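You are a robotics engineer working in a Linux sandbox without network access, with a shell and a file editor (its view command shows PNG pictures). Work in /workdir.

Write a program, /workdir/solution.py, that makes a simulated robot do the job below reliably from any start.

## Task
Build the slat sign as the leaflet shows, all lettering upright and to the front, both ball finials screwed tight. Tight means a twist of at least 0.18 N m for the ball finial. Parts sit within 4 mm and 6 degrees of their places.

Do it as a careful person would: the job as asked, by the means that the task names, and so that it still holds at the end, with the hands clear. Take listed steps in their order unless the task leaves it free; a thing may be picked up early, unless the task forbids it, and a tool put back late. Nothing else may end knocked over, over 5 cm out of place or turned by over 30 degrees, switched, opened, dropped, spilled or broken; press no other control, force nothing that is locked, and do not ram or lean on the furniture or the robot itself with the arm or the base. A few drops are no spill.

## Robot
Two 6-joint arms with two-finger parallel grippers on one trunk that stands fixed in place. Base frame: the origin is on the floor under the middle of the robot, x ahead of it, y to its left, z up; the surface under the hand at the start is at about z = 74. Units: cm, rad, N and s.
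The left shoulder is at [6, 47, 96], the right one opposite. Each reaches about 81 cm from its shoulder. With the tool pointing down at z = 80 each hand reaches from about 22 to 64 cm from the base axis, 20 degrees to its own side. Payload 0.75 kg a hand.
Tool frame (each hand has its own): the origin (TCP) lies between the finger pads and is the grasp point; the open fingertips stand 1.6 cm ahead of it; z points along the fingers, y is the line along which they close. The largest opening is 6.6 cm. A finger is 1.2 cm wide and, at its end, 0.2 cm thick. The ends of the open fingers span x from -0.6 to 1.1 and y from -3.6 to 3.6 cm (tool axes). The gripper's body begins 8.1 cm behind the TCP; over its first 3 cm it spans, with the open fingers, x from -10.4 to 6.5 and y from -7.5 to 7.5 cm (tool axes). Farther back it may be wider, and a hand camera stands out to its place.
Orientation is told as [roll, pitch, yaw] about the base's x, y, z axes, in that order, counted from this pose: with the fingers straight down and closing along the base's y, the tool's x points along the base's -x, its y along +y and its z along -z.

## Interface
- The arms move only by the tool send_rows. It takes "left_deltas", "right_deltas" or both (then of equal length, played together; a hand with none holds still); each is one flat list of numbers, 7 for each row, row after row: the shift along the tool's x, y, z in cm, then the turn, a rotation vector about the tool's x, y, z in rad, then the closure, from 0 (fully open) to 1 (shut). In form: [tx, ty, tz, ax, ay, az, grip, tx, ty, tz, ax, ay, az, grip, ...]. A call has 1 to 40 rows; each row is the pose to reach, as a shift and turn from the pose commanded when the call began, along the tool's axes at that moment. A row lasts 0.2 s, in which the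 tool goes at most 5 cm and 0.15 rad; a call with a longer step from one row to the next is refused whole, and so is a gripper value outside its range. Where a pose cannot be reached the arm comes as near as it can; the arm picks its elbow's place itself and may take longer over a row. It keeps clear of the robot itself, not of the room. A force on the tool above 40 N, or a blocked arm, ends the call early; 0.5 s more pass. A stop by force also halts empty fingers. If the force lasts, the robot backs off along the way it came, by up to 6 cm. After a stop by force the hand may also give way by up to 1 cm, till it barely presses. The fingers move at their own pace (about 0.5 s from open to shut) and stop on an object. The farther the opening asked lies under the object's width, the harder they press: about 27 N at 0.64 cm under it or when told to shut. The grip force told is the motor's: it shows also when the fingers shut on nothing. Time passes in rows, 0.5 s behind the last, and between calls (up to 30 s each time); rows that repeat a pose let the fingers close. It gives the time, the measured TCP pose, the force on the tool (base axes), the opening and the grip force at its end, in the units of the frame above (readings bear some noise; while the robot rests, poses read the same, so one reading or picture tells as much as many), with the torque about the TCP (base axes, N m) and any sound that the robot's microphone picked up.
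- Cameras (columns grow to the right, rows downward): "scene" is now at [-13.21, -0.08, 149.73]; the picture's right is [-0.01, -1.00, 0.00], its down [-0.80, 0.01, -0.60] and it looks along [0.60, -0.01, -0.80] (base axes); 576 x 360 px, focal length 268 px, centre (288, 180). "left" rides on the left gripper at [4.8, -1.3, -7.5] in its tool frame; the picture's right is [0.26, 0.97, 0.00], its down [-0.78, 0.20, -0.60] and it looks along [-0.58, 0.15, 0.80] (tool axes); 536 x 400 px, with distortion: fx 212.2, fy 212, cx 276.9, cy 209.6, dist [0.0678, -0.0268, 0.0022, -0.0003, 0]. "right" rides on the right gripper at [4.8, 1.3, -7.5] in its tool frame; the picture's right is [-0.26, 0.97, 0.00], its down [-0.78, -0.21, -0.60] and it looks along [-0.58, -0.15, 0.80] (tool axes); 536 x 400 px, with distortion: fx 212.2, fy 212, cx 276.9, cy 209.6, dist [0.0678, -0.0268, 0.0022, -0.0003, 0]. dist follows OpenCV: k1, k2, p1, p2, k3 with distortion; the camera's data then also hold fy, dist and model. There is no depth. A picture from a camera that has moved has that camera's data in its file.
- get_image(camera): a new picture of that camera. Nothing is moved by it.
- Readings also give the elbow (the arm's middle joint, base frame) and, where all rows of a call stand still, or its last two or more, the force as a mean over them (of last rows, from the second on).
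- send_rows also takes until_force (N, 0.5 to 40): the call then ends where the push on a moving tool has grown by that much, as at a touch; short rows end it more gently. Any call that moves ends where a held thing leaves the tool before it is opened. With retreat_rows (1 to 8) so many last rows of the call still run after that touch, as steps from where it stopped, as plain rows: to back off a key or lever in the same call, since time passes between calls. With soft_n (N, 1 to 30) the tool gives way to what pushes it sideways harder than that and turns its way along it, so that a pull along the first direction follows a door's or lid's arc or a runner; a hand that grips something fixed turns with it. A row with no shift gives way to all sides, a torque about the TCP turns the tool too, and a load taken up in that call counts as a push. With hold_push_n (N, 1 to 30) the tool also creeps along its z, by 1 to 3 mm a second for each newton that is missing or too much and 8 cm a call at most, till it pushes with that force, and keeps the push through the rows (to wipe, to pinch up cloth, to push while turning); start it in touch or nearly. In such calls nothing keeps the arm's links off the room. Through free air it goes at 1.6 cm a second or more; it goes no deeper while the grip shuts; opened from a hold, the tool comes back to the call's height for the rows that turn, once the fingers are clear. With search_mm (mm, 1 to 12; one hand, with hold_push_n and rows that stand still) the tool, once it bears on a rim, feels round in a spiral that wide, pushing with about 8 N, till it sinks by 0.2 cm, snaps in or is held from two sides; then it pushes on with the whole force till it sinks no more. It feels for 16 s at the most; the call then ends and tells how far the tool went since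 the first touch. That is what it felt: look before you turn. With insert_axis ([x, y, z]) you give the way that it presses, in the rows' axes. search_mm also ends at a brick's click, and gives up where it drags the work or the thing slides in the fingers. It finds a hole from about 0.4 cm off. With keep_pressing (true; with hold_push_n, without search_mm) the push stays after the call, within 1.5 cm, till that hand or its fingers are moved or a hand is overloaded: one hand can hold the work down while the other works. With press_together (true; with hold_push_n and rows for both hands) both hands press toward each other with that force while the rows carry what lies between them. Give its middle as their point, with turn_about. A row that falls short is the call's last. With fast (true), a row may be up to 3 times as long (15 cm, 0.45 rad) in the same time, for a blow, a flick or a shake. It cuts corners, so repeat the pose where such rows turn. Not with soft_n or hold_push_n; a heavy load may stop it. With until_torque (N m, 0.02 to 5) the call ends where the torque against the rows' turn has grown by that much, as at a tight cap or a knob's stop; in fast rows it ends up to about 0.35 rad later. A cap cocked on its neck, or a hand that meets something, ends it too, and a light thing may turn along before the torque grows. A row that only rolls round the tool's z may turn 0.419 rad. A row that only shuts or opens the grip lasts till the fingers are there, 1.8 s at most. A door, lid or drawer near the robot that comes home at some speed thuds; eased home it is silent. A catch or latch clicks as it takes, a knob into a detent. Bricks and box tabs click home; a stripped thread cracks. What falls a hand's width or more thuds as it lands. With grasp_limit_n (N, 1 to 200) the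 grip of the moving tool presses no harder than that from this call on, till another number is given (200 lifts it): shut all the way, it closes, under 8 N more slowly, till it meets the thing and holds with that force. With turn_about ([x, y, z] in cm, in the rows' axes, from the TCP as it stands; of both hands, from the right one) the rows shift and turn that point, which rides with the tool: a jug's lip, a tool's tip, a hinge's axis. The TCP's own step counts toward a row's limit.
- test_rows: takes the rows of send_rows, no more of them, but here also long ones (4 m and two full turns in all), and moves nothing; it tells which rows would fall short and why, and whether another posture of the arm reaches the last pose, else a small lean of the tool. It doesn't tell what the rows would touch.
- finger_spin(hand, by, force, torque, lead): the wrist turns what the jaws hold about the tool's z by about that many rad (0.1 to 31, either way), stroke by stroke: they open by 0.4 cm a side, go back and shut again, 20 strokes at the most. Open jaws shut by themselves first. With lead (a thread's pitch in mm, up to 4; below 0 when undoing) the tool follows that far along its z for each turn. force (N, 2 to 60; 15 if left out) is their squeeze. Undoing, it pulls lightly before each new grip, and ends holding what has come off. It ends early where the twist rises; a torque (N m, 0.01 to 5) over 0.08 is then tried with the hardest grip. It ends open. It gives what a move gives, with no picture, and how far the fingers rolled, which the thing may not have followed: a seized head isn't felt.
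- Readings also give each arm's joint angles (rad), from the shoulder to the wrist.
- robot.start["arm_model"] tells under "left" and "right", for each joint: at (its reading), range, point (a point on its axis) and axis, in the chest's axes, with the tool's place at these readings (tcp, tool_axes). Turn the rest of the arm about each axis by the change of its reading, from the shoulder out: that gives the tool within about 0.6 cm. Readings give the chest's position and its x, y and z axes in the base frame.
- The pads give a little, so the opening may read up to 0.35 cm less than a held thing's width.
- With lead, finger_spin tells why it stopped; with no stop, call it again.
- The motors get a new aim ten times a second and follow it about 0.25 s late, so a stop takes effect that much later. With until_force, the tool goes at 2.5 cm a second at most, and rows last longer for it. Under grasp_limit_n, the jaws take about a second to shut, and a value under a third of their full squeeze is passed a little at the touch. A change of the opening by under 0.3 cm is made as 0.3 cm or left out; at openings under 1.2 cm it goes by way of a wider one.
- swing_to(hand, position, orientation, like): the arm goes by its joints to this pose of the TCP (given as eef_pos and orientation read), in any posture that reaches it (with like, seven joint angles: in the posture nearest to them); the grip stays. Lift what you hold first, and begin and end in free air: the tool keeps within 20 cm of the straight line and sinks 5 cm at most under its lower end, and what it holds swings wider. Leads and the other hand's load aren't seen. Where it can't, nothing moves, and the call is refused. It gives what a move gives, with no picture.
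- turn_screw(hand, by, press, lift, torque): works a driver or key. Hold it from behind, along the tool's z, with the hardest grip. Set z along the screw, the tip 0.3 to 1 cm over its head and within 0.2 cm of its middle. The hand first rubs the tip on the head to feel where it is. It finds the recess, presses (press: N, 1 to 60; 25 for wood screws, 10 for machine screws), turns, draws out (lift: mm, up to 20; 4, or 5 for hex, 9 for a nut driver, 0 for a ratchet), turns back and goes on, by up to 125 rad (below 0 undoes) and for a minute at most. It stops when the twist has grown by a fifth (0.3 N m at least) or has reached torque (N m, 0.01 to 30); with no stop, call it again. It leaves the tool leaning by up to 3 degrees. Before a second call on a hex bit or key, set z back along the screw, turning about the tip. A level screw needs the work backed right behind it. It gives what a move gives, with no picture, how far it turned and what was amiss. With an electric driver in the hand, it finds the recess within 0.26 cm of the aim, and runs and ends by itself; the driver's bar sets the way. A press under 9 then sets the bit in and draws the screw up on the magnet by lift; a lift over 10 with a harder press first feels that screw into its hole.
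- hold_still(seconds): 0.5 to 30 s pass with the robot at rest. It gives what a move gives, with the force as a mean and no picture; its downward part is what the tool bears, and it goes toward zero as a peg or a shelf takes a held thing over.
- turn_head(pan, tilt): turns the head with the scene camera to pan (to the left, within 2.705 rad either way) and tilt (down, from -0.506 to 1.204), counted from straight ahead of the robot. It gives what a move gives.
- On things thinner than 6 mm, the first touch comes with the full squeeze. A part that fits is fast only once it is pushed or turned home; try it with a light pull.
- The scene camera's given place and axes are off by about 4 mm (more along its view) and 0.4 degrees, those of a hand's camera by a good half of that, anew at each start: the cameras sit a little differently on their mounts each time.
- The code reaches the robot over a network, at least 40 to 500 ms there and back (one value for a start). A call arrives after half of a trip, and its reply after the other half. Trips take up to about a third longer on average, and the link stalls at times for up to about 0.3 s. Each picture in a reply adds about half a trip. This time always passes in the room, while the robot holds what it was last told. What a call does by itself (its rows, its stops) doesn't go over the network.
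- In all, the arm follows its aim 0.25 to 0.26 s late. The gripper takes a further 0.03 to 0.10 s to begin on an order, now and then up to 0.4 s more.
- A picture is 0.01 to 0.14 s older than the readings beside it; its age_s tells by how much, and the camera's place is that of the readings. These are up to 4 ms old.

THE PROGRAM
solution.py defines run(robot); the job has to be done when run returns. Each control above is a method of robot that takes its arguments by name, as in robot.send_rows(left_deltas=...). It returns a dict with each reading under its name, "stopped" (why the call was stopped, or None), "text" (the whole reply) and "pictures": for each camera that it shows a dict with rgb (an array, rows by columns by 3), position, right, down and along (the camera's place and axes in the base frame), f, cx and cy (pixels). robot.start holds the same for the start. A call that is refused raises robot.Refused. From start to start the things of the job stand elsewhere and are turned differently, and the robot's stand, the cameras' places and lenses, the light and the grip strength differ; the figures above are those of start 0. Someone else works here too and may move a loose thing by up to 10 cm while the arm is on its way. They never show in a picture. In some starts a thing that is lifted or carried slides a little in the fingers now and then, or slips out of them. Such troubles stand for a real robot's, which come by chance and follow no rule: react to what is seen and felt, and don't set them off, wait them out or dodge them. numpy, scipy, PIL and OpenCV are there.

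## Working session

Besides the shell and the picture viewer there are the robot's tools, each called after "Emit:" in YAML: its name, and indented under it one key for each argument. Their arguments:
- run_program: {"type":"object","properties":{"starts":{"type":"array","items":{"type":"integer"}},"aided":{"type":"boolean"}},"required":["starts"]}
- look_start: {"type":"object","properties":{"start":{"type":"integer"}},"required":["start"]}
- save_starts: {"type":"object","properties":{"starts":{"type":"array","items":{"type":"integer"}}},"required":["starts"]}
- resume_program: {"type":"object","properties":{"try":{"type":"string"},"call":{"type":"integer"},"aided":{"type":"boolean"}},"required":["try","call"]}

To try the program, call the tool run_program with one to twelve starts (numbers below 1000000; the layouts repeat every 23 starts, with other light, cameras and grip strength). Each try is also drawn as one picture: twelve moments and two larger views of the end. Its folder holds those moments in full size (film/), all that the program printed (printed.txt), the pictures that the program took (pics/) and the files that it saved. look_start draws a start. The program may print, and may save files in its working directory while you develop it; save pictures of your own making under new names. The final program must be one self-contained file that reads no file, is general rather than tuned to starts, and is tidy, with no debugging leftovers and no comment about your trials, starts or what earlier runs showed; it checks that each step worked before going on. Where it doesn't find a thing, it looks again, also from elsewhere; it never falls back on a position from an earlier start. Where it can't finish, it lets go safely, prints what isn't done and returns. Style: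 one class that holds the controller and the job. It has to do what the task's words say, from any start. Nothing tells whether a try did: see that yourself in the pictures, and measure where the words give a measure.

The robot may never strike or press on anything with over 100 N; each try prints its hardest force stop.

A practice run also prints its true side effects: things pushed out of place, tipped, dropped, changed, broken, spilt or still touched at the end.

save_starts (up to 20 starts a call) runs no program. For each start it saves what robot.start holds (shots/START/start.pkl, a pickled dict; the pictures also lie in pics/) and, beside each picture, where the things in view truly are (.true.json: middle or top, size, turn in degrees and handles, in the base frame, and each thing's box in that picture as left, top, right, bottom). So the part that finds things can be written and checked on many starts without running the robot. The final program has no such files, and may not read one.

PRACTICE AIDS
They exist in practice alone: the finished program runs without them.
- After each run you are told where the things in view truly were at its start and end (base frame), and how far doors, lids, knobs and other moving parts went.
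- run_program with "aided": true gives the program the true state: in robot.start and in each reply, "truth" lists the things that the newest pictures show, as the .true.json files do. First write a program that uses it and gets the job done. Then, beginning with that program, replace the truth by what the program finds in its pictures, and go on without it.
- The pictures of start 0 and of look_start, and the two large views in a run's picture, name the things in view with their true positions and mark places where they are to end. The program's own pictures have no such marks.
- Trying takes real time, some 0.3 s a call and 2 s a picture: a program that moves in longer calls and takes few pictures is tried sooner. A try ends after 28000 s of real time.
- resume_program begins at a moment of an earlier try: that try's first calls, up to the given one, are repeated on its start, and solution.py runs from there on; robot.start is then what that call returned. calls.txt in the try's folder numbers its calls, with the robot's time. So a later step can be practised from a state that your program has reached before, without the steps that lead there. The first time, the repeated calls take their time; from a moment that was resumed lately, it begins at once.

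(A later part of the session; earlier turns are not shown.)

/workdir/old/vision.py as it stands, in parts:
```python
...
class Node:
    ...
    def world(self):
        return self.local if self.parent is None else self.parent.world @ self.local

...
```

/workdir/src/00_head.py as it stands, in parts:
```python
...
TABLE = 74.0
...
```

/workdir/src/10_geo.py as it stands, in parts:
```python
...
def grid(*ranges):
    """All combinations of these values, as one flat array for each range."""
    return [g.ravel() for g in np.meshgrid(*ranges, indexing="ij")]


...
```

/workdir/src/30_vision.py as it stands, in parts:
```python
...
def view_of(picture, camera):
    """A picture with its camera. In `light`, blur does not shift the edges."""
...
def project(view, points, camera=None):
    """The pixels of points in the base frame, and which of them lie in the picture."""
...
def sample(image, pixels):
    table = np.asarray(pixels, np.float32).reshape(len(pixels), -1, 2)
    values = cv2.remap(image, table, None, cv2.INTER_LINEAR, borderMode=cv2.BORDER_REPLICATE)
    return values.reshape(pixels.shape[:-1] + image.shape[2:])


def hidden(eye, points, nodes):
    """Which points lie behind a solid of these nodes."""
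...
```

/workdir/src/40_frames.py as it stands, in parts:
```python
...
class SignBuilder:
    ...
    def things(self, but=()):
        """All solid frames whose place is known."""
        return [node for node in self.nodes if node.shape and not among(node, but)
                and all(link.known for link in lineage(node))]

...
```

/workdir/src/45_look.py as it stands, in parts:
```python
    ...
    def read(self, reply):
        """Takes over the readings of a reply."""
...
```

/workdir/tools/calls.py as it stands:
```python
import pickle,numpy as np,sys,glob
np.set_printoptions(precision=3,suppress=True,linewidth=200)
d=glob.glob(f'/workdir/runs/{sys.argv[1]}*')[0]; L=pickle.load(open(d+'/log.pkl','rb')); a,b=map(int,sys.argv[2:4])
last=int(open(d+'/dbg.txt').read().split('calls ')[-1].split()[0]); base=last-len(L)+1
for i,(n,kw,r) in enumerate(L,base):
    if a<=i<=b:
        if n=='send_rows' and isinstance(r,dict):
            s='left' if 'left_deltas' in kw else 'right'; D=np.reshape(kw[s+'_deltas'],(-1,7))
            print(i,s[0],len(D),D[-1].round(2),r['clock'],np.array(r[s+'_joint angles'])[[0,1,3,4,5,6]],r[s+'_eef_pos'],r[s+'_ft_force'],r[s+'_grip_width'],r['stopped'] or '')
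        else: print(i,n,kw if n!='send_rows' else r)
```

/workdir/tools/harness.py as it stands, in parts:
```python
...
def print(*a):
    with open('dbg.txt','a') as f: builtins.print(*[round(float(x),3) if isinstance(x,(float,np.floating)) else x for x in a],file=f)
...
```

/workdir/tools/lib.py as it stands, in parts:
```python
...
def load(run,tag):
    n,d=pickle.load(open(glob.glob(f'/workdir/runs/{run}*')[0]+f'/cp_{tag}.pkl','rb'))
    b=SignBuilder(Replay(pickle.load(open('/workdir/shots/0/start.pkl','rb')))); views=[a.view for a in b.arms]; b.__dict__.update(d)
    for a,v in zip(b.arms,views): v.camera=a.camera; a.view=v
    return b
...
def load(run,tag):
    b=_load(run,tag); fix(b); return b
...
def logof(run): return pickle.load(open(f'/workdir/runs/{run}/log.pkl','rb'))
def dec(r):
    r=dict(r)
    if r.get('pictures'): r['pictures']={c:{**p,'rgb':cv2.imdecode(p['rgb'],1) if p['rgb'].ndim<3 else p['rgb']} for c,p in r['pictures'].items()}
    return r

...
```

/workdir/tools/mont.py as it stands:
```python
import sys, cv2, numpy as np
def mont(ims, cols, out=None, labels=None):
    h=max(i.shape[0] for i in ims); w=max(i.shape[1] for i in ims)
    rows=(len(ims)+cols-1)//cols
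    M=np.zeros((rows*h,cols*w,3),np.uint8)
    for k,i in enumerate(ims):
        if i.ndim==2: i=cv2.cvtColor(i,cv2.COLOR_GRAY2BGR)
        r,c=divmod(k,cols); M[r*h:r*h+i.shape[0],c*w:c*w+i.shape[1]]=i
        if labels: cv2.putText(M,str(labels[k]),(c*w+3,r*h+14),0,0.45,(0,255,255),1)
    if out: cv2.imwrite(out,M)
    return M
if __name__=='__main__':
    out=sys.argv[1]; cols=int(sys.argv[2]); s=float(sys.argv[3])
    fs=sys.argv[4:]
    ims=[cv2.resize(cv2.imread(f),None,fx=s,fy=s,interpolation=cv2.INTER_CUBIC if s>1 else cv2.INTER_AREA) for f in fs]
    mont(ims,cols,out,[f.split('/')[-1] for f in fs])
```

```bash
cd /workdir; sed -n 60,106p runs/059_start140/dbg.txt | cut -c1-200; echo; sed -n 95,150p runs/059_start143/dbg.txt | cut -c1-220; ls runs/059_start140/v02[3-5]*
```

```text
   suspect ['grasp'] [391 376] [0.77 0.73] [0.87 0.74] [array([ 1.2 , -0.  ,  1.53,  0.  , -0.  ,  0.  ])]
# 191 seen 2 [[-0.13, -0.34, 4.07]] [0.6  0.47 0.76] (3, array([0.87, 0.74]), array([397, 371]))
# 201 seen 2 [[-0.05, 0.14, 3.07]] [0.84 0.36 0.58] (3, array([0.84, 0.92]), array([89, 56]))
# 203 seen 2 [[-0.02, 0.14, 3.08]] [0.43 0.32 0.49] (0, array([0.84, 0.77]), array([389, 366]))
# 210 seen 2 [[0.01, 0.01, 2.87]] [0.54 0.3  0.46] (0, array([0.85, 0.92]), array([88, 57]))
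# 212 seen 2 [[0.02, 0.0, 2.87]] [0.37 0.28 0.41] (1, array([0.84, 0.77]), array([390, 365]))
vantage [0.74 0.88] [0, 100, 40, 180, 18]
# 215 seen 2 [[-0.01, -0.06, 2.87]] [0.33 0.2  0.35] (5, array([0.74, 0.8 ]), array([ 88, 162]))
# 223 seen 2 [[-0.02, 0.01, 2.79]] [0.5  0.25 0.4 ] (0, array([0.78, 0.87]), array([89, 49]))
# 225 seen 2 [[-0.01, 0.01, 2.81]] [0.38 0.19 0.35] (1, array([0.73, 0.8 ]), array([ 81, 162]))
   path [-0.01  0.03 -0.03] [0.5, -1.0, 2.0]
# 228 seen 2 [[0.18, 0.02, 1.48]] [0.9  0.28 0.91] (0, array([0.82, 0.84]), array([ 85, 151]))
in 1 [1.02]
down [1.1, 0.7, 4.8] [[0.33, 0.07, 0.15]]
push [1.0, 0.3, 12.9] [[0.38, 0.11, 0.15]]
# 233 seen 2 [[0.22, 0.05, 0.15]] [1.71 0.54 0.48] (0, array([0.82, 0.92]), array([90, 57]))
home [[0.22, 0.04, 0.15]]
vantage [0.42 0.45] [1, 220, 70, 0, 18]
after [ 0.01  0.01  0.02 -0.11 -0.04  0.19]
== checkpoint 1 call 238 cpu 44 MB 338
plan post left [-0.49 -0.49 12.    2.46  1.02 -1.02] 18.785
# 244 NOT SEEN post 11 (0, array([0.07]), array([345]))
# 244 TROUBLE the post is not where it was
== checkpoint trouble244 call 244 cpu 44 MB 338
   option 0.487 0.308 False [ 65.36 -13.01  75.2   -1.35   1.11   1.35]
   option 0.427 0.302 False [62.37 -9.74 75.2  -1.24  1.19  1.24]
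   option 0.419 0.393 False [64.79 -9.47 75.2  -1.36  1.11  1.36]
   option 0.42 0.398 False [61.7   7.09 75.2   1.18  1.23 -1.18]
   option 0.378 0.364 False [61.7   8.99 75.2   1.18  1.23 -1.18]
   option 0.487 0.336 False [64.78 -9.49 75.2   0.22 -2.11 -2.11]
   option 0.427 0.348 False [62.39 -9.8  75.2   0.04 -2.2  -2.2 ]
   option 0.419 0.393 False [64.79 -9.47 75.2   0.22 -2.11 -2.11]
   option 0.42 0.493 False [61.9   4.8  75.2   1.57  0.15  0.15]
   option 0.378 0.365 False [61.7   9.02 75.2   1.57  0.03  0.03]
   option 0.487 0.341 False [ 65.53 -13.46  75.2   -1.06  -1.3   -1.06]
   option 0.427 0.294 False [ 63.27 -13.8   75.2   -1.15  -1.24  -1.15]
   option 0.419 0.337 False [64.91 -9.43 75.2  -1.05 -1.3  -1.05]
   option 0.42 0.347 False [61.57  6.25 75.2   1.35 -1.11  1.35]
   option 0.378 0.327 False [61.81  6.35 75.2   1.24 -1.19  1.24]
   option 0.487 0.431 False [64.75 -9.5  75.2  -1.57 -0.16  0.16]
   option 0.427 0.352 False [62.39 -9.81 75.2  -1.57 -0.03  0.03]
   option 0.419 0.474 False [64.75 -9.48 75.2  -1.57 -0.16  0.16]
   option 0.42 0.372 False [61.63  8.91 75.2  -0.05  2.2  -2.2 ]
   option 0.378 0.426 False [61.73  7.01 75.2  -0.04  2.2  -2.2 ]
# 260 sought post [64.76 -9.48 75.2  -1.57 -0.16  0.16] None
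# 260 TROUBLE no hand can take the post
== checkpoint trouble260 call 260 cpu 51 MB 338

# 315 seen 2 [[-0.01, 0.03, 2.87]] [0.49 0.35 0.55] (0, array([0.78, 0.96]), array([89, 65]))
# 317 seen 2 [[-0.03, 0.01, 2.88]] [0.35 0.22 0.45] (0, array([0.85, 0.86]), array([118, 128]))
vantage [0.68 0.84] [0, 140, 40, 90, 18]
# 320 seen 2 [[-0.08, -0.04, 2.93]] [0.23 0.22 0.36] (1, array([0.7 , 0.91]), array([143, 239]))
# 324 seen 2 [[0.02, -0.04, 2.96]] [0.3  0.26 0.38] (0, array([0.78, 0.96]), array([89, 64]))
# 326 seen 2 [[0.01, -0.05, 2.96]] [0.21 0.22 0.33] (1, array([0.67, 0.91]), array([146, 240]))
   path [-0.68  0.48 -1.05] [2.0, -4.9, 10.8]
# 329 seen 2 [[-0.32, -0.11, 2.63]] [0.45 0.65 0.85] (3, array([0.77, 0.91]), array([144, 234]))
in 1 [-0.13]
vantage [0.82 1.03] [0, 100, 40, 90, 18]
# 333 seen 2 [[-0.06, 0.14, 3.16]] [0.48 0.27 0.57] (1, array([0.83, 0.87]), array([ 95, 131]))
# 342 seen 2 [[-0.01, -0.0, 3.0]] [0.75 0.55 0.66] (0, array([0.78, 0.96]), array([88, 63]))
# 344 seen 2 [[-0.07, -0.03, 3.03]] [0.43 0.23 0.48] (2, array([0.84, 0.86]), array([108, 131]))
# 354 seen 2 [[-0.16, 0.08, 3.01]] [0.57 0.36 0.54] (1, array([0.77, 0.96]), array([90, 64]))
# 356 seen 2 [[-0.13, 0.08, 3.04]] [0.41 0.21 0.43] (0, array([0.79, 0.86]), array([109, 130]))
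# 366 seen 2 [[-0.04, -0.1, 3.03]] [0.57 0.35 0.52] (0, array([0.78, 0.96]), array([90, 62]))
# 368 seen 2 [[-0.05, -0.12, 3.04]] [0.4  0.21 0.42] (1, array([0.84, 0.87]), array([102, 129]))
# 374 seen 2 [[0.03, 0.01, 2.91]] [0.59 0.36 0.53] (0, array([0.78, 0.96]), array([90, 63]))
# 376 seen 2 [[0.01, 0.0, 2.88]] [0.37 0.2  0.42] (1, array([0.85, 0.87]), array([112, 130]))
   path [-0.51  0.14 -0.48] [0.8, -6.5, 6.9]
# 379 seen 2 [[-0.04, -0.01, 2.0]] [0.74 0.29 0.86] (2, array([0.85, 0.9 ]), array([ 99, 124]))
in 2 [0.5]
down [0.1, -2.7, 12.4] [[-0.33, -1.28, 1.79]]
push [0.2, -0.6, 12.9] [[-0.06, -1.47, 1.71]]
# 384 seen 2 [[0.22, -0.89, 1.73]] [1.01 2.72 0.81] (4, array([0.74, 0.95]), array([91, 42]))
home [[0.22, -0.89, 1.73]]
# 384 TROUBLE the post stuck on its way
== checkpoint trouble384 call 384 cpu 65 MB 324
# 396 sought foot [33.28  0.33 74.    0.   -0.   -1.66] None
# 398 send_rows left hand out of reach, approached as far as the arm can: row 30 (row 30: the arm would meet the other arm; short by 0.7 cm and 0.017 rad)
# 400 send_rows left hand out of reach, approached as far as the arm can: row 11 (row 11: the arm would meet the other arm; short by 3.2 cm and 0.087 rad)
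# 401 TROUBLE there is no way to place the post
== checkpoint trouble401 call 401 cpu 66 MB 324
# 414 sought foot [33.28  0.33 74.    0.   -0.   -1.66] None
# 416 send_rows left hand out of reach, approached as far as the arm can: row 25 (row 25: the arm would meet the other arm; short by 0.4 cm and 0.017 rad) | the right forearm leant on something, up to 6 N
# 418 send_rows left hand out of reach, approached as far as the arm can: row 1 (row 1: the arm would meet the other arm; short by 2.3 cm and 0.052 rad)
# 419 TROUBLE there is no way to place the post
== checkpoint trouble419 call 419 cpu 69 MB 324
# 432 sought foot [33.28  0.33 74.    0.   -0.   -1.66] None
# 434 send_rows left hand out of reach, approached as far as the arm can: row 20 (row 20: the arm would meet the other arm; short by 0.6 cm and 0.017 rad)
# 435 swing_to REFUSED it found no way there; nothing moved
# 435 TROUBLE it found no way there; nothing moved
== checkpoint trouble435 call 435 cpu 71 MB 324
# 437 send_rows left hand out of reach, approached as far as the arm can: row 3 (row 3: the arm would meet the other arm; short by 0.6 cm and 0.052 rad)
# 438 swing_to REFUSED it found no way there; nothing moved
# 438 TROUBLE it found no way there; nothing moved
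== checkpoint trouble438 call 438 cpu 71 MB 324
# 440 send_rows the right wrist leant on something, up to 25 N
# 451 sought foot [33.28  0.32 74.    0.   -0.   -1.66] None
# 453 send_rows left hand out of reach, approached as far as the arm can: row 21 (row 21: the arm would meet the other arm; short by 1.0 cm and 0.035 rad) | the right forearm leant on something, up to 12 N
# 454 swing_to the right forearm leant on something, up to 8 N
# 455 send_rows left hand out of reach, approached as far as the arm can: row 4 (row 4: the arm would meet the other arm; short by 1.5 cm and 0.052 rad) | the right forearm leant on something, up to 8 N
# 456 TROUBLE there is no way to place the post
== checkpoint trouble456 call 456 cpu 73 MB 324
Traceback (most recent call last):
  File "solution.py", line 2311, in work
runs/059_start140/v0233.jpg
runs/059_start140/v0238.jpg
runs/059_start140/v0244.jpg
runs/059_start140/v0253.jpg
```

```bash
cd /workdir; python tools/mont.py tmp/m.png 3 0.6 $(ls runs/059_start140/v02[0-4]*.jpg | tail -4) runs/059_start146/v0551.jpg runs/059_start144/v0096.jpg
```

```text
(no output)
```

View /workdir/tmp/m.png

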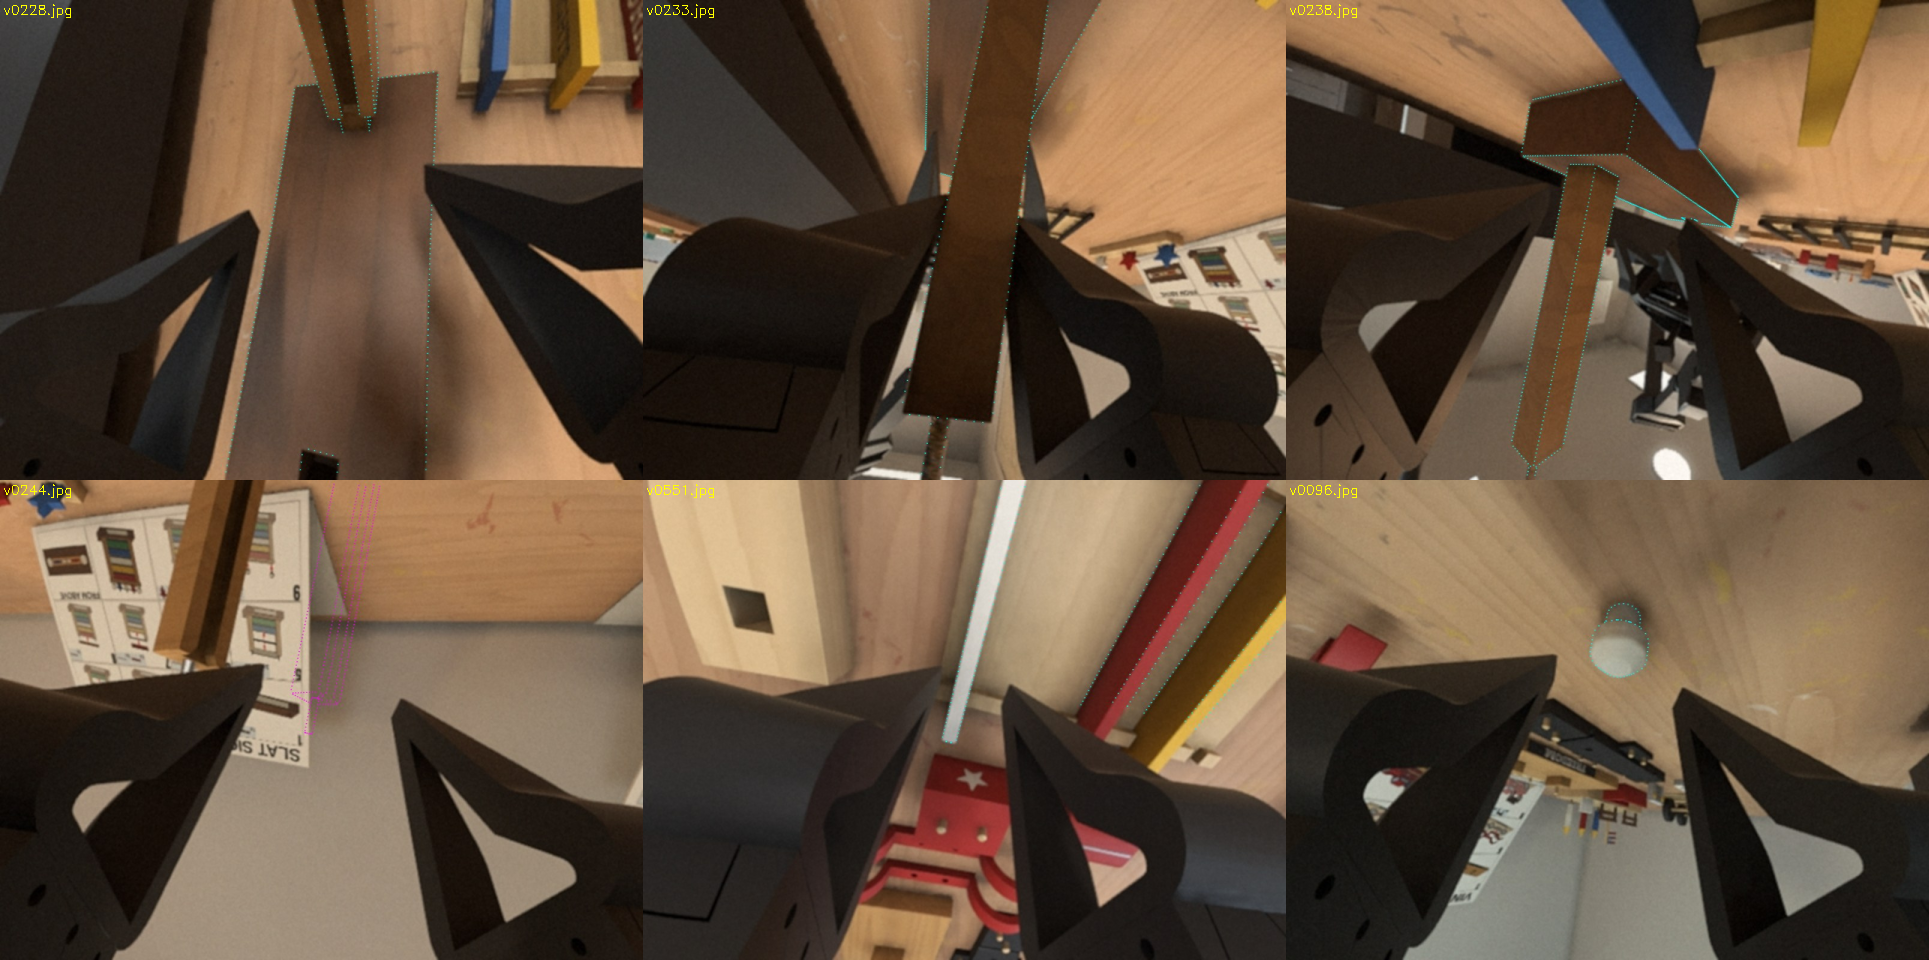

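```bash
cd /workdir; sed -n 78,96p runs/059_start143/dbg.txt | cut -c1-200; ls runs/059_start143/v0[34]*.jpg | tr '\n' ' '; python tools/calls.py 059_start143 376 402 | cut -c1-220; python tools/mont.py tmp/m.png 3 0.6 runs/059_start143/v03{26,29,76,79,84}.jpg $(ls runs/059_start143/v039*.jpg | head -1)
```

```text
# 249 seen 2 [[0.04, -0.11, 0.15]] [0.46 1.4  0.84] (2, array([0.72, 0.9 ]), array([103,  20]))
home [[0.05, -0.09, 0.15]]
vantage [0.42 0.46] [0, 240, 70, 0, 18]
after [ 0.01  0.02  0.01 -0.11  0.24  1.22]
== checkpoint 1 call 255 cpu 48 MB 324
plan post left [-0.   -0.7  12.    1.76  1.76 -0.73] 3.142
# 261 near post 11 (0, array([0.79]), array([92]))
# 264 near post 4.5 (0, array([0.88]), array([85]))
take post left short [0.07 0.18 0.11] width 2.32 33.2
# 274 held 2.32 [ 0.18  0.02  1.52 -0.01  0.01  0.  ] (1, array([0.83]), array([91]))
# 277 seen 2 [[-0.16, 0.04, 5.85]] [1.36 2.08 1.15] (3, array([0.79, 0.95]), array([90, 48]))
vantage [0.79 1.04] [1, 100, 40, 90, 18]
# 281 seen 2 [[-0.05, 0.04, 5.53]] [0.53 0.37 0.61] (1, array([0.77, 0.86]), array([109, 135]))
# 291 seen 2 [[-0.03, 0.09, 2.87]] [0.75 0.53 0.74] (0, array([0.79, 0.96]), array([88, 65]))
# 293 seen 2 [[-0.03, 0.07, 2.85]] [0.41 0.26 0.53] (2, array([0.8 , 0.87]), array([124, 126]))
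# 303 seen 2 [[0.07, 0.05, 2.78]] [0.54 0.38 0.6 ] (0, array([0.79, 0.96]), array([89, 65]))
# 305 seen 2 [[0.07, 0.06, 2.78]] [0.37 0.24 0.48] (1, array([0.83, 0.86]), array([120, 127]))
# 315 seen 2 [[-0.01, 0.03, 2.87]] [0.49 0.35 0.55] (0, array([0.78, 0.96]), array([89, 65]))
# 317 seen 2 [[-0.03, 0.01, 2.88]] [0.35 0.22 0.45] (0, array([0.85, 0.86]), array([118, 128]))
runs/059_start143/v0303.jpg runs/059_start143/v0305.jpg runs/059_start143/v0315.jpg runs/059_start143/v0317.jpg runs/059_start143/v0320.jpg runs/059_start143/v0324.jpg runs/059_start143/v0326.jpg runs/059_start143/v0329.jpg runs/059_start143/v0333.jpg runs/059_start143/v0342.jpg runs/059_start143/v0344.jpg runs/059_start143/v0354.jpg runs/059_start143/v0356.jpg runs/059_start143/v0366.jpg runs/059_start143/v0368.jpg runs/059_start143/v0374.jpg runs/059_start143/v0376.jpg runs/059_start143/v0379.jpg runs/059_start143/v0384.jpg runs/059_start143/v0396.jpg runs/059_start143/v0414.jpg runs/059_start143/v0432.jpg runs/059_start143/v0451.jpg runs/059_start143/v0467.jpg runs/059_start143/v0473.jpg 376 get_image {'camera': 'right'}
377 l 7 [1.11 0.35 1.5  0.   0.   0.   1.  ] 819.4 [ 1.344  0.806  0.96  -0.838  1.204  1.487] [32.93, -8.16, 92.96] [0.8, -6.5, 6.9] 2.3 
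378 hold_still {'seconds': 0.5}
379 get_image {'camera': 'right'}
380 l 8 [1.22 0.06 1.74 0.   0.   0.   1.  ] 823.8 [ 1.33   0.806  0.981 -0.866  1.168  1.525] [33.92, -8.12, 92.72] [0.1, -2.7, 12.4] 2.3 
381 l 5 [ 0.16  0.31  0.22 -0.01 -0.    0.01  1.  ] 825.6 [ 1.33   0.808  0.983 -0.871  1.173  1.527] [34.03, -7.96, 92.64] [0.2, -0.6, 12.9] 2.3 
382 l 5 [-1.51 -0.2  -0.86  0.02 -0.03 -0.02  1.  ] 827.4 [ 1.33   0.808  0.986 -0.876  1.169  1.531] [34.04, -7.96, 92.62] [-0.9, -6.4, 8.4] 2.3 
383 hold_still {'seconds': 0.5}
384 get_image {'camera': 'left'}
385 l 4 [-3.7  -0.36 -3.08  0.03 -0.02 -0.03  1.  ] 831.5 [ 1.33   0.791  0.951 -0.859  1.204  1.489] [34.02, -7.97, 94.54] [-1.3, -0.1, -4.5] 2.3 
386 l 26 [-13.36  44.06  -2.99  -0.39   0.58   0.04   1.  ] 837.5 [ 0.478  0.066  1.538 -0.398  1.45   0.545] [44.79, 35.55, 106.2] [5.3, -3.3, 1.6] 2.3 
387 l 26 [19.95 17.03 -1.35  0.31  0.28  0.06  1.  ] 843.5 [-0.269 -0.574  2.051  0.016  1.672 -0.288] [23.89, 51.61, 107.3] [2.8, 1.2, 2.3] 2.3 
388 swing_to {'hand': 'left', 'position': [23.858336419090467, 51.710512019073484, 107.50431994385708], 'orientation': [-0.015624405125583427, -0.008098361763773099, -0.02262155479749891], 'like': [-0.2766218568538879, -
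389 r 33 [ 27.5   -9.86 -35.13   0.72  -0.2    0.27   0.  ] 852.0 [-0.276 -0.583  2.068 -0.01   1.639 -0.34 ] [23.96, -52.31, 106.91] [3.2, -0.1, 1.9] 6.59 
390 swing_to {'hand': 'right', 'position': [23.640815235198318, -52.36986650051697, 107.16090496986817], 'orientation': [-0.022906086933804706, -0.024606529334099347, 0.057349541898617865], 'like': [-0.28092983598355414,
391 swing_to {'hand': 'left', 'position': [23.858336419090467, 51.710512019073484, 107.50431994385708], 'orientation': [-0.015624405125583427, -0.008098361763773099, -0.02262155479749891], 'like': [-0.2766218568538879, -
392 r 21 [-18.43  22.38   4.88  -0.23   0.05   0.52   0.  ] 859.1 [0.375 0.042 1.686 0.185 1.344 0.796] [40.33, -29.65, 101.46] [-4.9, -2.5, -2.0] 6.59 
393 r 20 [18.24 18.53 17.53  0.02  0.21  0.53  0.  ] 863.9 [0.916 0.567 1.351 0.344 1.096 1.747] [33.07, -1.88, 89.09] [-4.2, -5.4, 2.0] 6.59 
394 r 2 [0. 0. 0. 0. 0. 0. 0.] 865.2 [0.916 0.567 1.349 0.344 1.096 1.747] [33.08, -1.86, 89.1] [-3.6, -5.3, 0.9] 6.59 
395 hold_still {'seconds': 0.5}
396 get_image {'camera': 'right'}
397 l 36 [-10.49 -39.79   3.93  -0.1   -0.43  -0.31   1.  ] 876.5 [ 1.098  0.241  1.407 -0.435  1.459  1.426] [33.32, 11.92, 103.3] [-2.5, 5.3, -1.8] 2.29 
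398 l 36 [  8.89 -18.6    4.27   0.26  -0.44   0.28   1.  ] 883.4 [ 1.445  0.747  0.96  -0.904  1.127  1.431] [27.8, -12.17, 97.68] [0.5, -1.2, 0.8] 2.29 
399 swing_to {'hand': 'left', 'position': [27.99250832669879, -12.306194399866008, 99.59819108379101], 'orientation': [-0.09752921534320498, -0.9331660587827972, -0.23113252390961614], 'like': [1.4432653513414988, 0.7252
400 l 14 [ 1.01  5.95  5.02 -0.2   0.03 -0.11  1.  ] 887.5 [ 1.435  0.744  0.965 -0.97   1.168  1.494] [29.22, -11.13, 98.6] [0.0, -2.3, 2.0] 2.29 
401 swing_to {'hand': 'left', 'position': [29.40832673153497, -11.225346628866653, 100.49568279881062], 'orientation': [-0.10735044891038151, -0.9832875262606724, -0.1503730418691794], 'like': [1.4338817890333098, 0.7223
402 l 2 [ 0.02 -0.03 -0.    0.   -0.    0.    1.  ] 889.7 [ 1.436  0.744  0.965 -0.972  1.168  1.494] [29.21, -11.16, 98.6] [0.5, -0.8, -0.4] 2.29 
```

View /workdir/tmp/m.png

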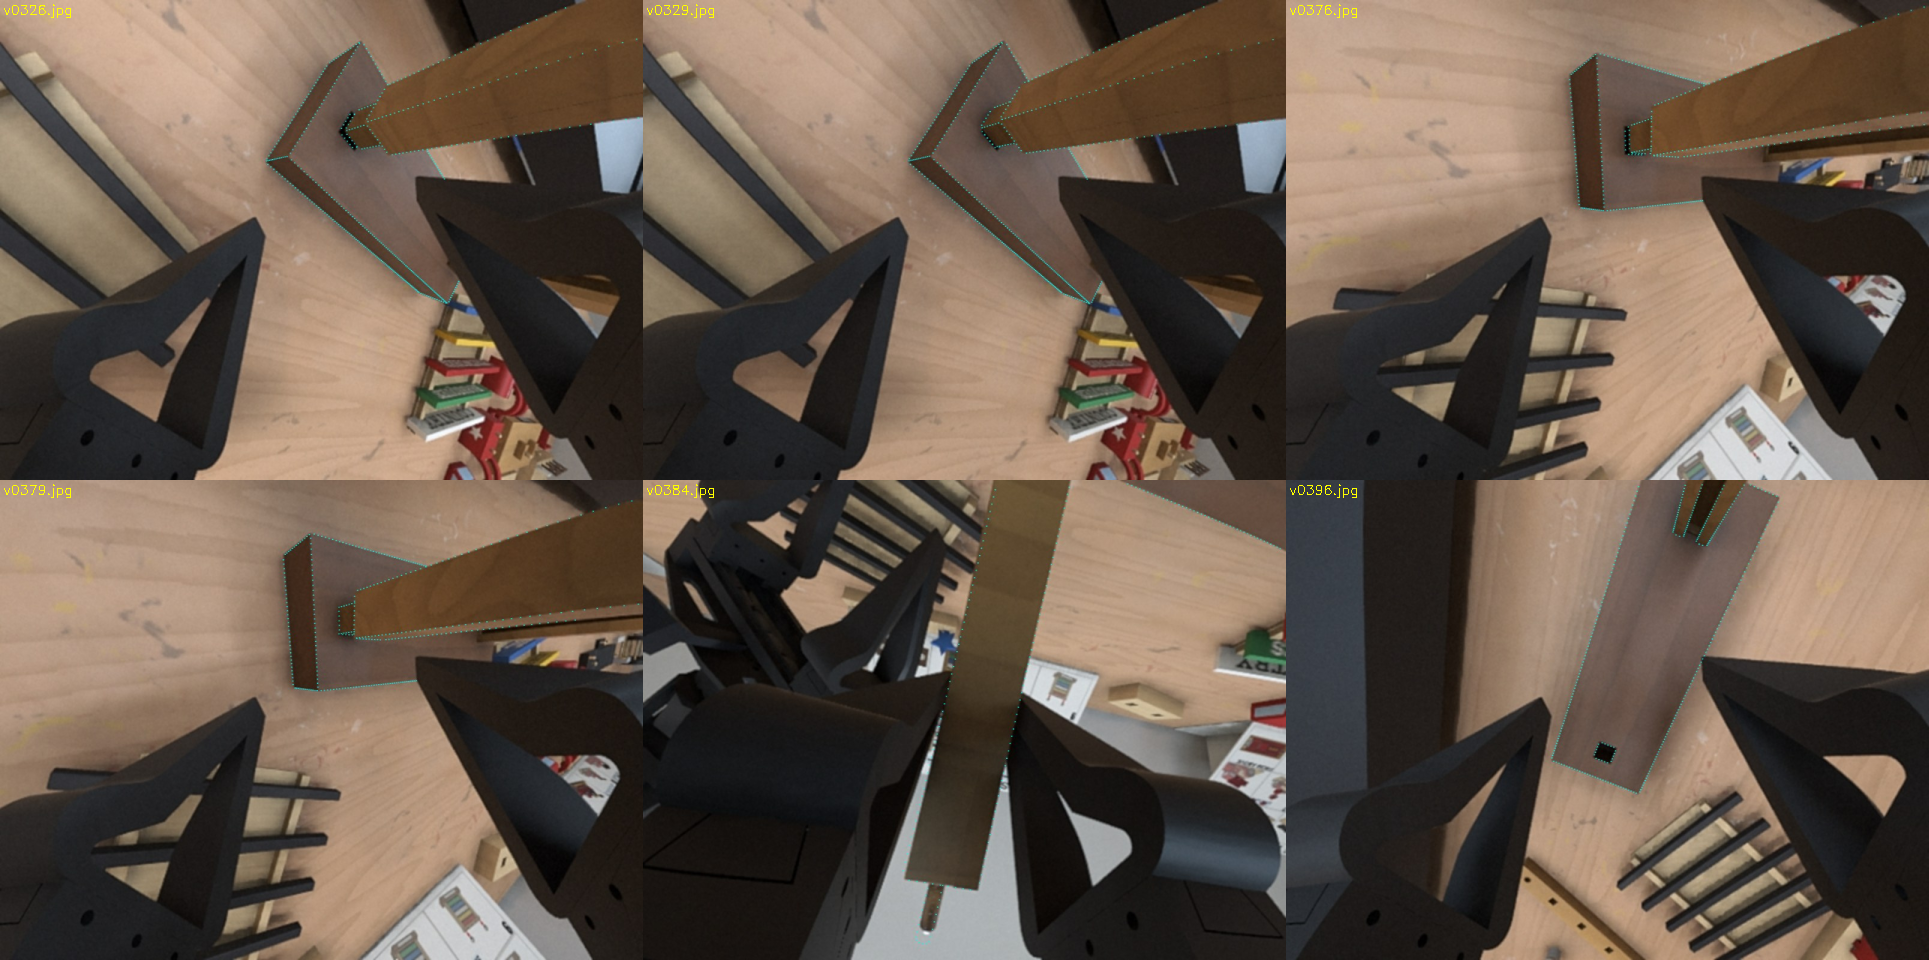

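View /workdir/runs/059_start143/film.png

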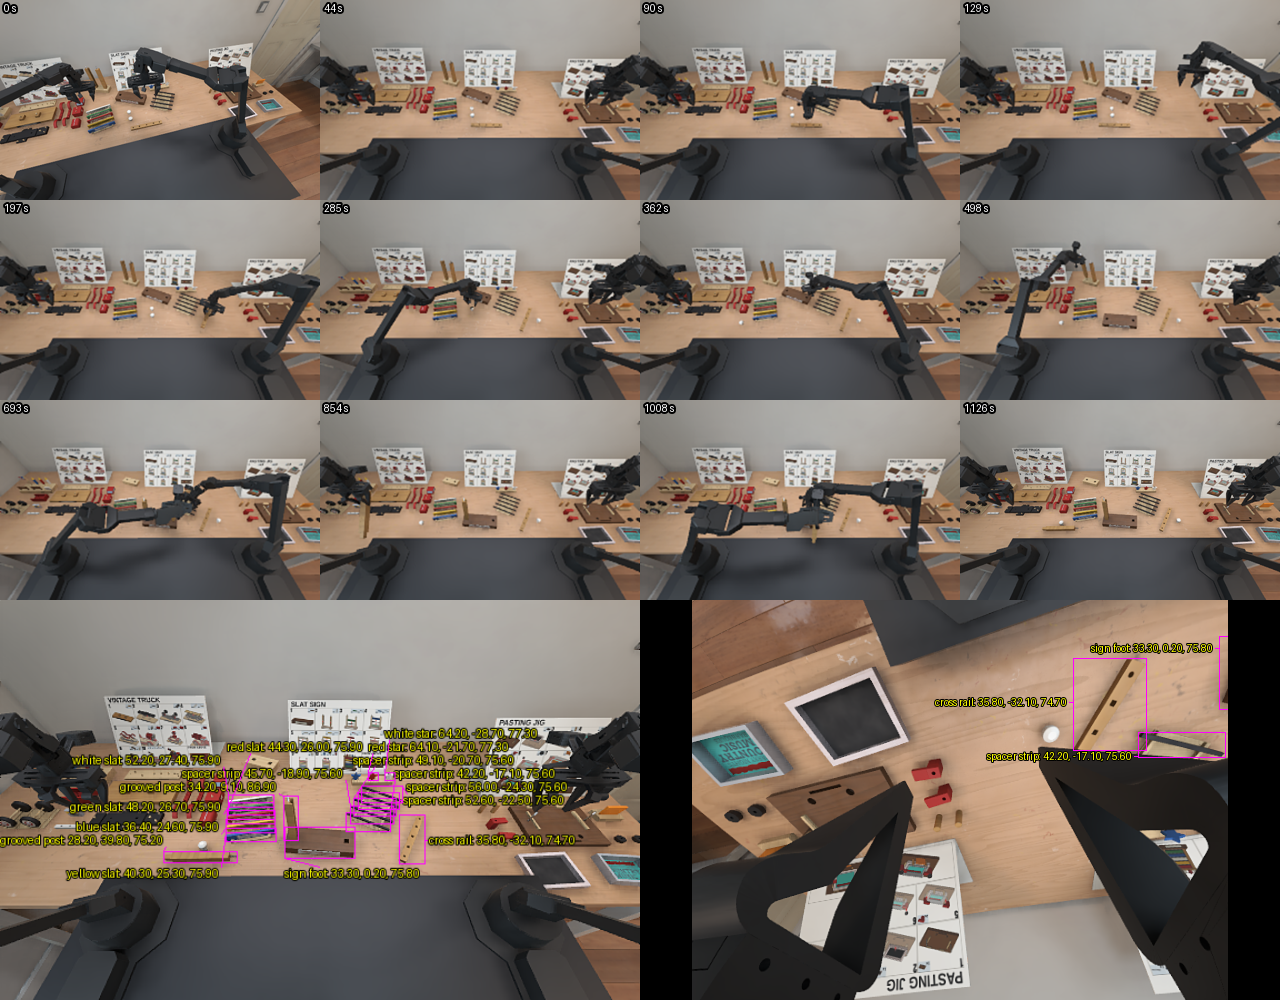

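```bash
cd /workdir; for x in "144 67" "145 55" "162 62" "148 182"; do set -- $x; echo == $1; sed -n "$(($2-6)),$(($2+6))p" runs/059_start$1/dbg.txt | cut -c1-170; done; python tools/calls.py 059_start144 187 197 | cut -c1-200; python tools/calls.py 059_start148 419 429 | cut -c1-200
```

```text
== 144
haul 1 right [-2.6  1.5  0. ] [-2.53  1.1   0.  ] 20.0 [ 29.05  -3.08  74.   -78.88]
    [ 28.99  -3.29  74.   -78.  ] [ 8.53 -0.25  3.35] [6.2, -3.8, 3.0]
haul 1 right [-3.75  1.3   0.  ] [-2.56 -0.09  0.  ] 20.0 [ 27.53  -3.22  74.   -85.16]
    [ 27.76  -3.54  74.   -85.01] [ 8.54 -0.23  3.32] [7.4, -13.7, 18.3]
haul 1 right [-2.05  2.05  0.  ] [-0.55  0.86  0.  ] 20.0 [ 27.42  -2.67  74.   -86.37]
    [ 27.49  -2.87  74.   -85.64] [ 8.5  -0.21  3.32] [2.2, -21.5, 24.0]
# 193 send_rows STOPPED stopped in row 8 (right hand): the force on the tool passed its limit at 40 N (the readings are from after the stop); the commanded pose is now th
haul 1 right [-1.5  2.6  0. ] [-0.28  1.58  0.  ] 20.0 [ 27.28  -1.28  74.   -86.11]
    [ 27.46  -1.64  74.   -85.66] [ 8.52 -0.22  3.34] [-1.2, -2.0, 0.1]
== checkpoint haul call 197 cpu 35 MB 332
foot [ 27.46  -1.64  74.   -85.66]
plan post left [ 0.    0.7  12.   -1.76  1.76  0.73] 3.142
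# 204 near post 11 (1, array([0.78, 0.92]), array([103, 229]))
== 145
haul 1 right [-2.6  1.5 -0. ] [-2.2   0.67  0.  ] 20.0 [ 31.71  -6.56  74.   -73.05]
    [ 31.84  -6.87  74.   -71.88] [ 8.53 -0.25  3.32] [8.7, -3.6, 5.4]
haul 1 right [-2.6  1.5  0. ] [-2.34  0.71  0.  ] 20.0 [ 30.38  -5.93  74.   -77.75]
    [ 30.57  -6.22  74.   -76.92] [ 8.54 -0.25  3.33] [9.2, -3.6, 5.4]
haul 1 right [-2.6  1.5 -0. ] [-2.42  0.91  0.  ] 20.0 [ 29.12  -5.15  74.   -83.21]
    [ 29.25  -5.46  74.   -82.41] [ 8.54 -0.25  3.34] [7.0, -5.9, 6.2]
# 181 send_rows STOPPED stopped in row 7 (right hand): the force on the tool passed its limit at 40 N (the readings are from after the stop); the commanded pose is now th
haul 1 right [-1.5  2.6  0. ] [-0.22  1.02  0.  ] 20.0 [ 29.07  -4.44  74.   -82.67]
    [ 29.28  -4.76  74.   -82.4 ] [ 8.54 -0.22  3.33] [1.4, 2.2, 0.4]
haul 1 right [-2.6  3.  -0. ] [-2.61  3.09  0.  ] 19.777 [ 27.73  -1.6   74.   -89.19]
    [ 27.78  -1.93  74.   -87.99] [ 8.54 -0.23  3.32] [-0.7, -13.8, 7.0]
== checkpoint haul call 188 cpu 40 MB 342
foot [ 27.78  -1.93  74.   -87.99]
== 162
haul 1 right [-3.35  2.8  -0.  ] [-1.48  0.62  0.  ] 20.0 [ 29.55  -6.63  74.   -82.46]
    [ 29.7   -6.64  74.   -81.21] [ 8.87 -0.35  3.28] [2.3, -26.8, 23.8]
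haul 1 right [-2.05  2.05 -0.  ] [-0.75  0.38  0.  ] 20.0 [ 29.25  -6.21  74.   -83.15]
    [ 29.43  -6.22  74.   -82.24] [ 8.87 -0.33  3.27] [1.2, -26.5, 24.6]
haul 1 right [-2.05  2.05 -0.  ] [-0.47  0.15  0.  ] 20.0 [ 29.15  -6.04  74.   -83.49]
    [ 29.34  -6.01  74.   -82.74] [ 8.59 -0.33  3.27] [2.8, -25.0, 23.7]
# 178 send_rows STOPPED stopped in row 8 (right hand): the force on the tool passed its limit at 40 N (the readings are from after the stop); the commanded pose is now th
haul 1 right [-2.25  3.9  -0.  ] [-0.32  1.52  0.  ] 20.0 [ 29.08  -4.48  74.   -83.1 ]
    [ 29.33  -4.45  74.   -82.74] [ 8.91 -0.32  3.26] [1.3, 2.4, 0.1]
haul 1 right [-1.5  2.6  0. ] [-1.33  3.12  0.  ] 18.906 [ 28.44  -1.28  74.   -85.62]
    [ 28.67  -1.24  74.   -85.49] [ 8.84 -0.29  3.29] [-0.4, -10.5, 1.5]
== checkpoint haul call 185 cpu 34 MB 350
foot [ 28.67  -1.24  74.   -85.49]
== 148
   path [ 0.15  0.07 -0.01] [-2.5, 2.7, -1.0]
   path [ 0.1   0.09 -0.03] [1.5, -4.2, 0.5]
   path [0.09 0.11 0.13] [0.4, -0.7, 3.2]
   suspect ['hand', 'hand', 'foot'] [146 167  79] [0.85 0.66 0.64] [0.85 0.88 0.69] [array([ 0.05, -0.04,  0.04, -0.  ,  0.  ,  0.  ]), array([-0.03,  0.01,  0.21,  0.  ,
# 422 seen 3 [[-0.21, -0.14, 15.43], [-0.27, 0.15, 16.86]] [0.9  1.03 1.24] (3, array([0.85, 0.87, 0.69]), array([139, 167,  77]))
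in 2 [2.47 1.04]
# 425 send_rows STOPPED stopped in row 10 (left hand): the force on the tool passed its limit at 44 N (the readings are from after the stop); the commanded pose is now th
down [-0.8, 2.9, 4.4] [[1.61, 0.02, 0.32], [1.51, 0.5, 2.14]]
# 427 hold_still the left wrist leant on something, up to 8 N
   suspect ['grasp'] [36  0 31] [0.23 0.   0.4 ] [0.77 0.   0.43] [array([-0.14,  0.02, -0.6 , -0.02, -0.45,  0.  ])]
   suspect ['hand', 'hand', 'foot'] [33  0 34] [0.67 0.   0.43] [0.58 0.   0.76] [array([ 0.19, -0.08, -0.05, -0.01,  0.  ,  0.02]), array([ 0.,  0.,  0.,  0.,  0., -0.])
# 428 seen 2 [[4.06, 0.67, 0.92], [0.96, 0.21, 10.65]] [2.59 1.12 2.36] (4, array([0.73, 0.  , 0.76]), array([46,  0, 36]))
home [[4.21, 0.71, -4.88], [1.1, 0.26, 4.85]]
187 r 14 [2.03 3.08 1.12 0.01 0.03 0.17 1.  ] 414.7 [0.99  0.515 1.805 0.016 0.85  0.251] [28.48, -12.33, 78.76] [6.6, -14.3, 18.9] 0.0 
188 hold_still {'seconds': 0.5}
189 get_image {'camera': 'right'}
190 r 9 [-0.88  0.96 -0.47 -0.01 -0.04  0.04  1.  ] 419.1 [1.004 0.513 1.808 0.012 0.833 0.319] [28.19, -11.84, 78.74] [4.1, -18.6, 19.3] 0.0 
191 hold_still {'seconds': 0.5}
192 get_image {'camera': 'right'}
193 r 8 [-1.54  0.9  -0.25 -0.01 -0.02 -0.02  1.  ] 423.1 [1.019 0.538 1.759 0.019 0.853 0.298] [28.11, -10.46, 78.8] [-1.2, -1.2, 1.0] 0.0 stopped in row 8 (right hand): the force on the tool passed 
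194 hold_still {'seconds': 0.5}
195 get_image {'camera': 'right'}
196 r 5 [-0.62  0.23 -0.94 -0.01 -0.02  0.    1.  ] 426.7 [1.019 0.538 1.759 0.017 0.853 0.298] [28.18, -10.43, 78.86] [-0.4, -1.8, -3.6] 0.0 
197 r 8 [-0.43  0.13 -3.64  0.    0.    0.    1.  ] 429.0 [1.019 0.471 1.721 0.019 0.955 0.298] [28.37, -9.97, 82.62] [-0.8, 0.3, -2.5] 0.0 
419 l 2 [ 0.15 -0.18 -0.22  0.    0.    0.    1.  ] 888.8 [ 0.99   0.307  1.581  0.536  0.688 -0.955] [30.47, -2.13, 98.24] [1.5, -4.2, 0.5] 0.68 
420 l 7 [ 1.3  -0.78  1.95  0.    0.    0.    1.  ] 890.8 [ 0.997  0.316  1.627  0.578  0.62  -1.002] [30.32, -2.21, 96.76] [0.4, -0.7, 3.2] 0.68 
421 hold_still {'seconds': 0.5}
422 get_image {'camera': 'right'}
423 r 21 [ 1.73 30.33 -1.59 -0.86 -0.1   1.72  0.  ] 897.8 [ 0.532 -0.325  2.035 -0.414  1.375 -0.867] [33.37, -40.03, 103.81] [4.1, 2.0, 1.0] 6.58 
424 r 21 [12.28  7.1  -2.64 -0.51 -0.06  1.42  0.  ] 902.6 [-0.272 -0.562  2.037  0.073  1.702 -0.291] [23.94, -50.48, 107.51] [1.5, -0.8, -0.5] 6.58 
425 l 13 [ 5.71 -1.07  7.75  0.04  0.06  0.02  1.  ] 905.1 [ 1.005  0.375  1.637  0.691  0.539 -1.127] [30.4, -3.55, 94.39] [-1.6, 2.6, 2.5] 0.68 stopped in row 10 (left hand): the force on the tool p
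426 l 28 [ 4.62 -1.18  5.63  0.    0.    0.    1.  ] 911.4 [ 1.025  0.489  1.703  0.958  0.396 -1.421] [29.81, -4.24, 87.9] [-0.8, 2.9, 4.4] 0.68 
427 hold_still {'seconds': 0.5}
428 get_image {'camera': 'left'}
429 l 21 [-10.24   2.28 -10.76  -0.07  -0.03  -0.     1.  ] 919.9 [ 1.028  0.3    1.534  0.459  0.623 -0.862] [30.72, -4.02, 100.77] [1.1, 0.1, -2.9] 0.68 
```

```bash
cd /workdir; cat > tmp/t1.py <<'E'
import sys; sys.path.insert(0,'/workdir/tools')
from lib import *
for run in sys.argv[1:]:
    L=logof(run); b=load(run,'2'); out={'left':[],'right':[],'scene':[]}
    base=np.stack(grid(np.arange(20, 70, 1.5), np.arange(-50, 34, 1.5), TABLE), 1)
    for i,(name,kw,r) in enumerate(L):
        if name=='get_image' and (i<25 or i%5==0):
            b.read(L[i-1][2]); cam=kw['camera']
            if cam=='scene': continue
            view=view_of(dec(r)['pictures'][cam],getattr(b,cam).camera)
            pixels,shown=project(view,base); shown[shown]=~hidden(view.camera.world[:3,3],base[shown],b.things(but=[b.table]))
            if shown.sum()>5: out[cam].append([i,shown.sum(),*(np.log(np.median(sample(view.image,pixels[shown]),0)+8)@[[1 / 3, 1, 0], [1 / 3, -1, -1], [1 / 3, 0, 1]])])
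    for cam in('left','right'):
        a=np.array(out[cam]); ref=np.median(a[:3,2:],0); d=a[:,2:]-ref
        print(run,cam,len(a),'survey',a[:3,2:].ravel(),'\n   pct',np.percentile(d,[2,16,50,84,98],axis=0).T.ravel())
E
python tmp/t1.py 059_start146 059_start144 059_start142 059_start145
```

```text
059_start146 left 11 survey [ 4.96  0.2  -0.21  5.09  0.21 -0.23  5.03  0.21 -0.24] 
   pct [-0.29 -0.19 -0.02  0.04  0.07 -0.    0.    0.01  0.03  0.04 -0.02 -0.02 -0.01  0.    0.02]
059_start146 right 13 survey [ 4.98  0.21 -0.25  4.96  0.2  -0.24  4.81  0.21 -0.26] 
   pct [-0.14 -0.11 -0.01  0.04  0.07 -0.04 -0.01  0.    0.02  0.03 -0.03 -0.02  0.    0.01  0.02]
059_start144 left 22 survey [ 5.01  0.15 -0.25  5.06  0.17 -0.27  5.    0.16 -0.26] 
   pct [-0.25 -0.06  0.03  0.08  0.11 -0.06 -0.01  0.01  0.02  0.02 -0.04 -0.02 -0.    0.01  0.02]
059_start144 right 28 survey [ 4.95  0.25 -0.29  4.96  0.24 -0.28  4.95  0.25 -0.3 ] 
   pct [-0.47 -0.24 -0.    0.02  0.05 -0.05 -0.    0.    0.01  0.02 -0.08 -0.01  0.    0.01  0.03]
059_start142 left 26 survey [ 5.07  0.22 -0.24  5.12  0.23 -0.24  4.88  0.24 -0.25] 
   pct [-0.71 -0.22 -0.03  0.03  0.07 -0.05 -0.01  0.01  0.02  0.03 -0.29 -0.03 -0.02 -0.01  0.  ]
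059_start142 right 38 survey [ 5.14  0.24 -0.25  5.01  0.23 -0.25  5.02  0.24 -0.24] 
   pct [-0.16 -0.05  0.04  0.12  0.18 -0.04 -0.02 -0.    0.    0.01 -0.02 -0.01  0.    0.02  0.02]
059_start145 left 31 survey [ 5.04  0.13 -0.17  5.07  0.15 -0.19  5.    0.14 -0.2 ] 
   pct [-0.92 -0.51 -0.01  0.05  0.12 -0.15 -0.01  0.    0.01  0.02 -0.36 -0.04 -0.01  0.02  0.16]
059_start145 right 34 survey [ 5.    0.19 -0.22  4.91  0.18 -0.23  4.88  0.19 -0.23] 
   pct [-0.55 -0.03  0.03  0.09  0.14 -0.26 -0.01  0.    0.01  0.03 -0.03 -0.02 -0.01  0.01  0.28]
```

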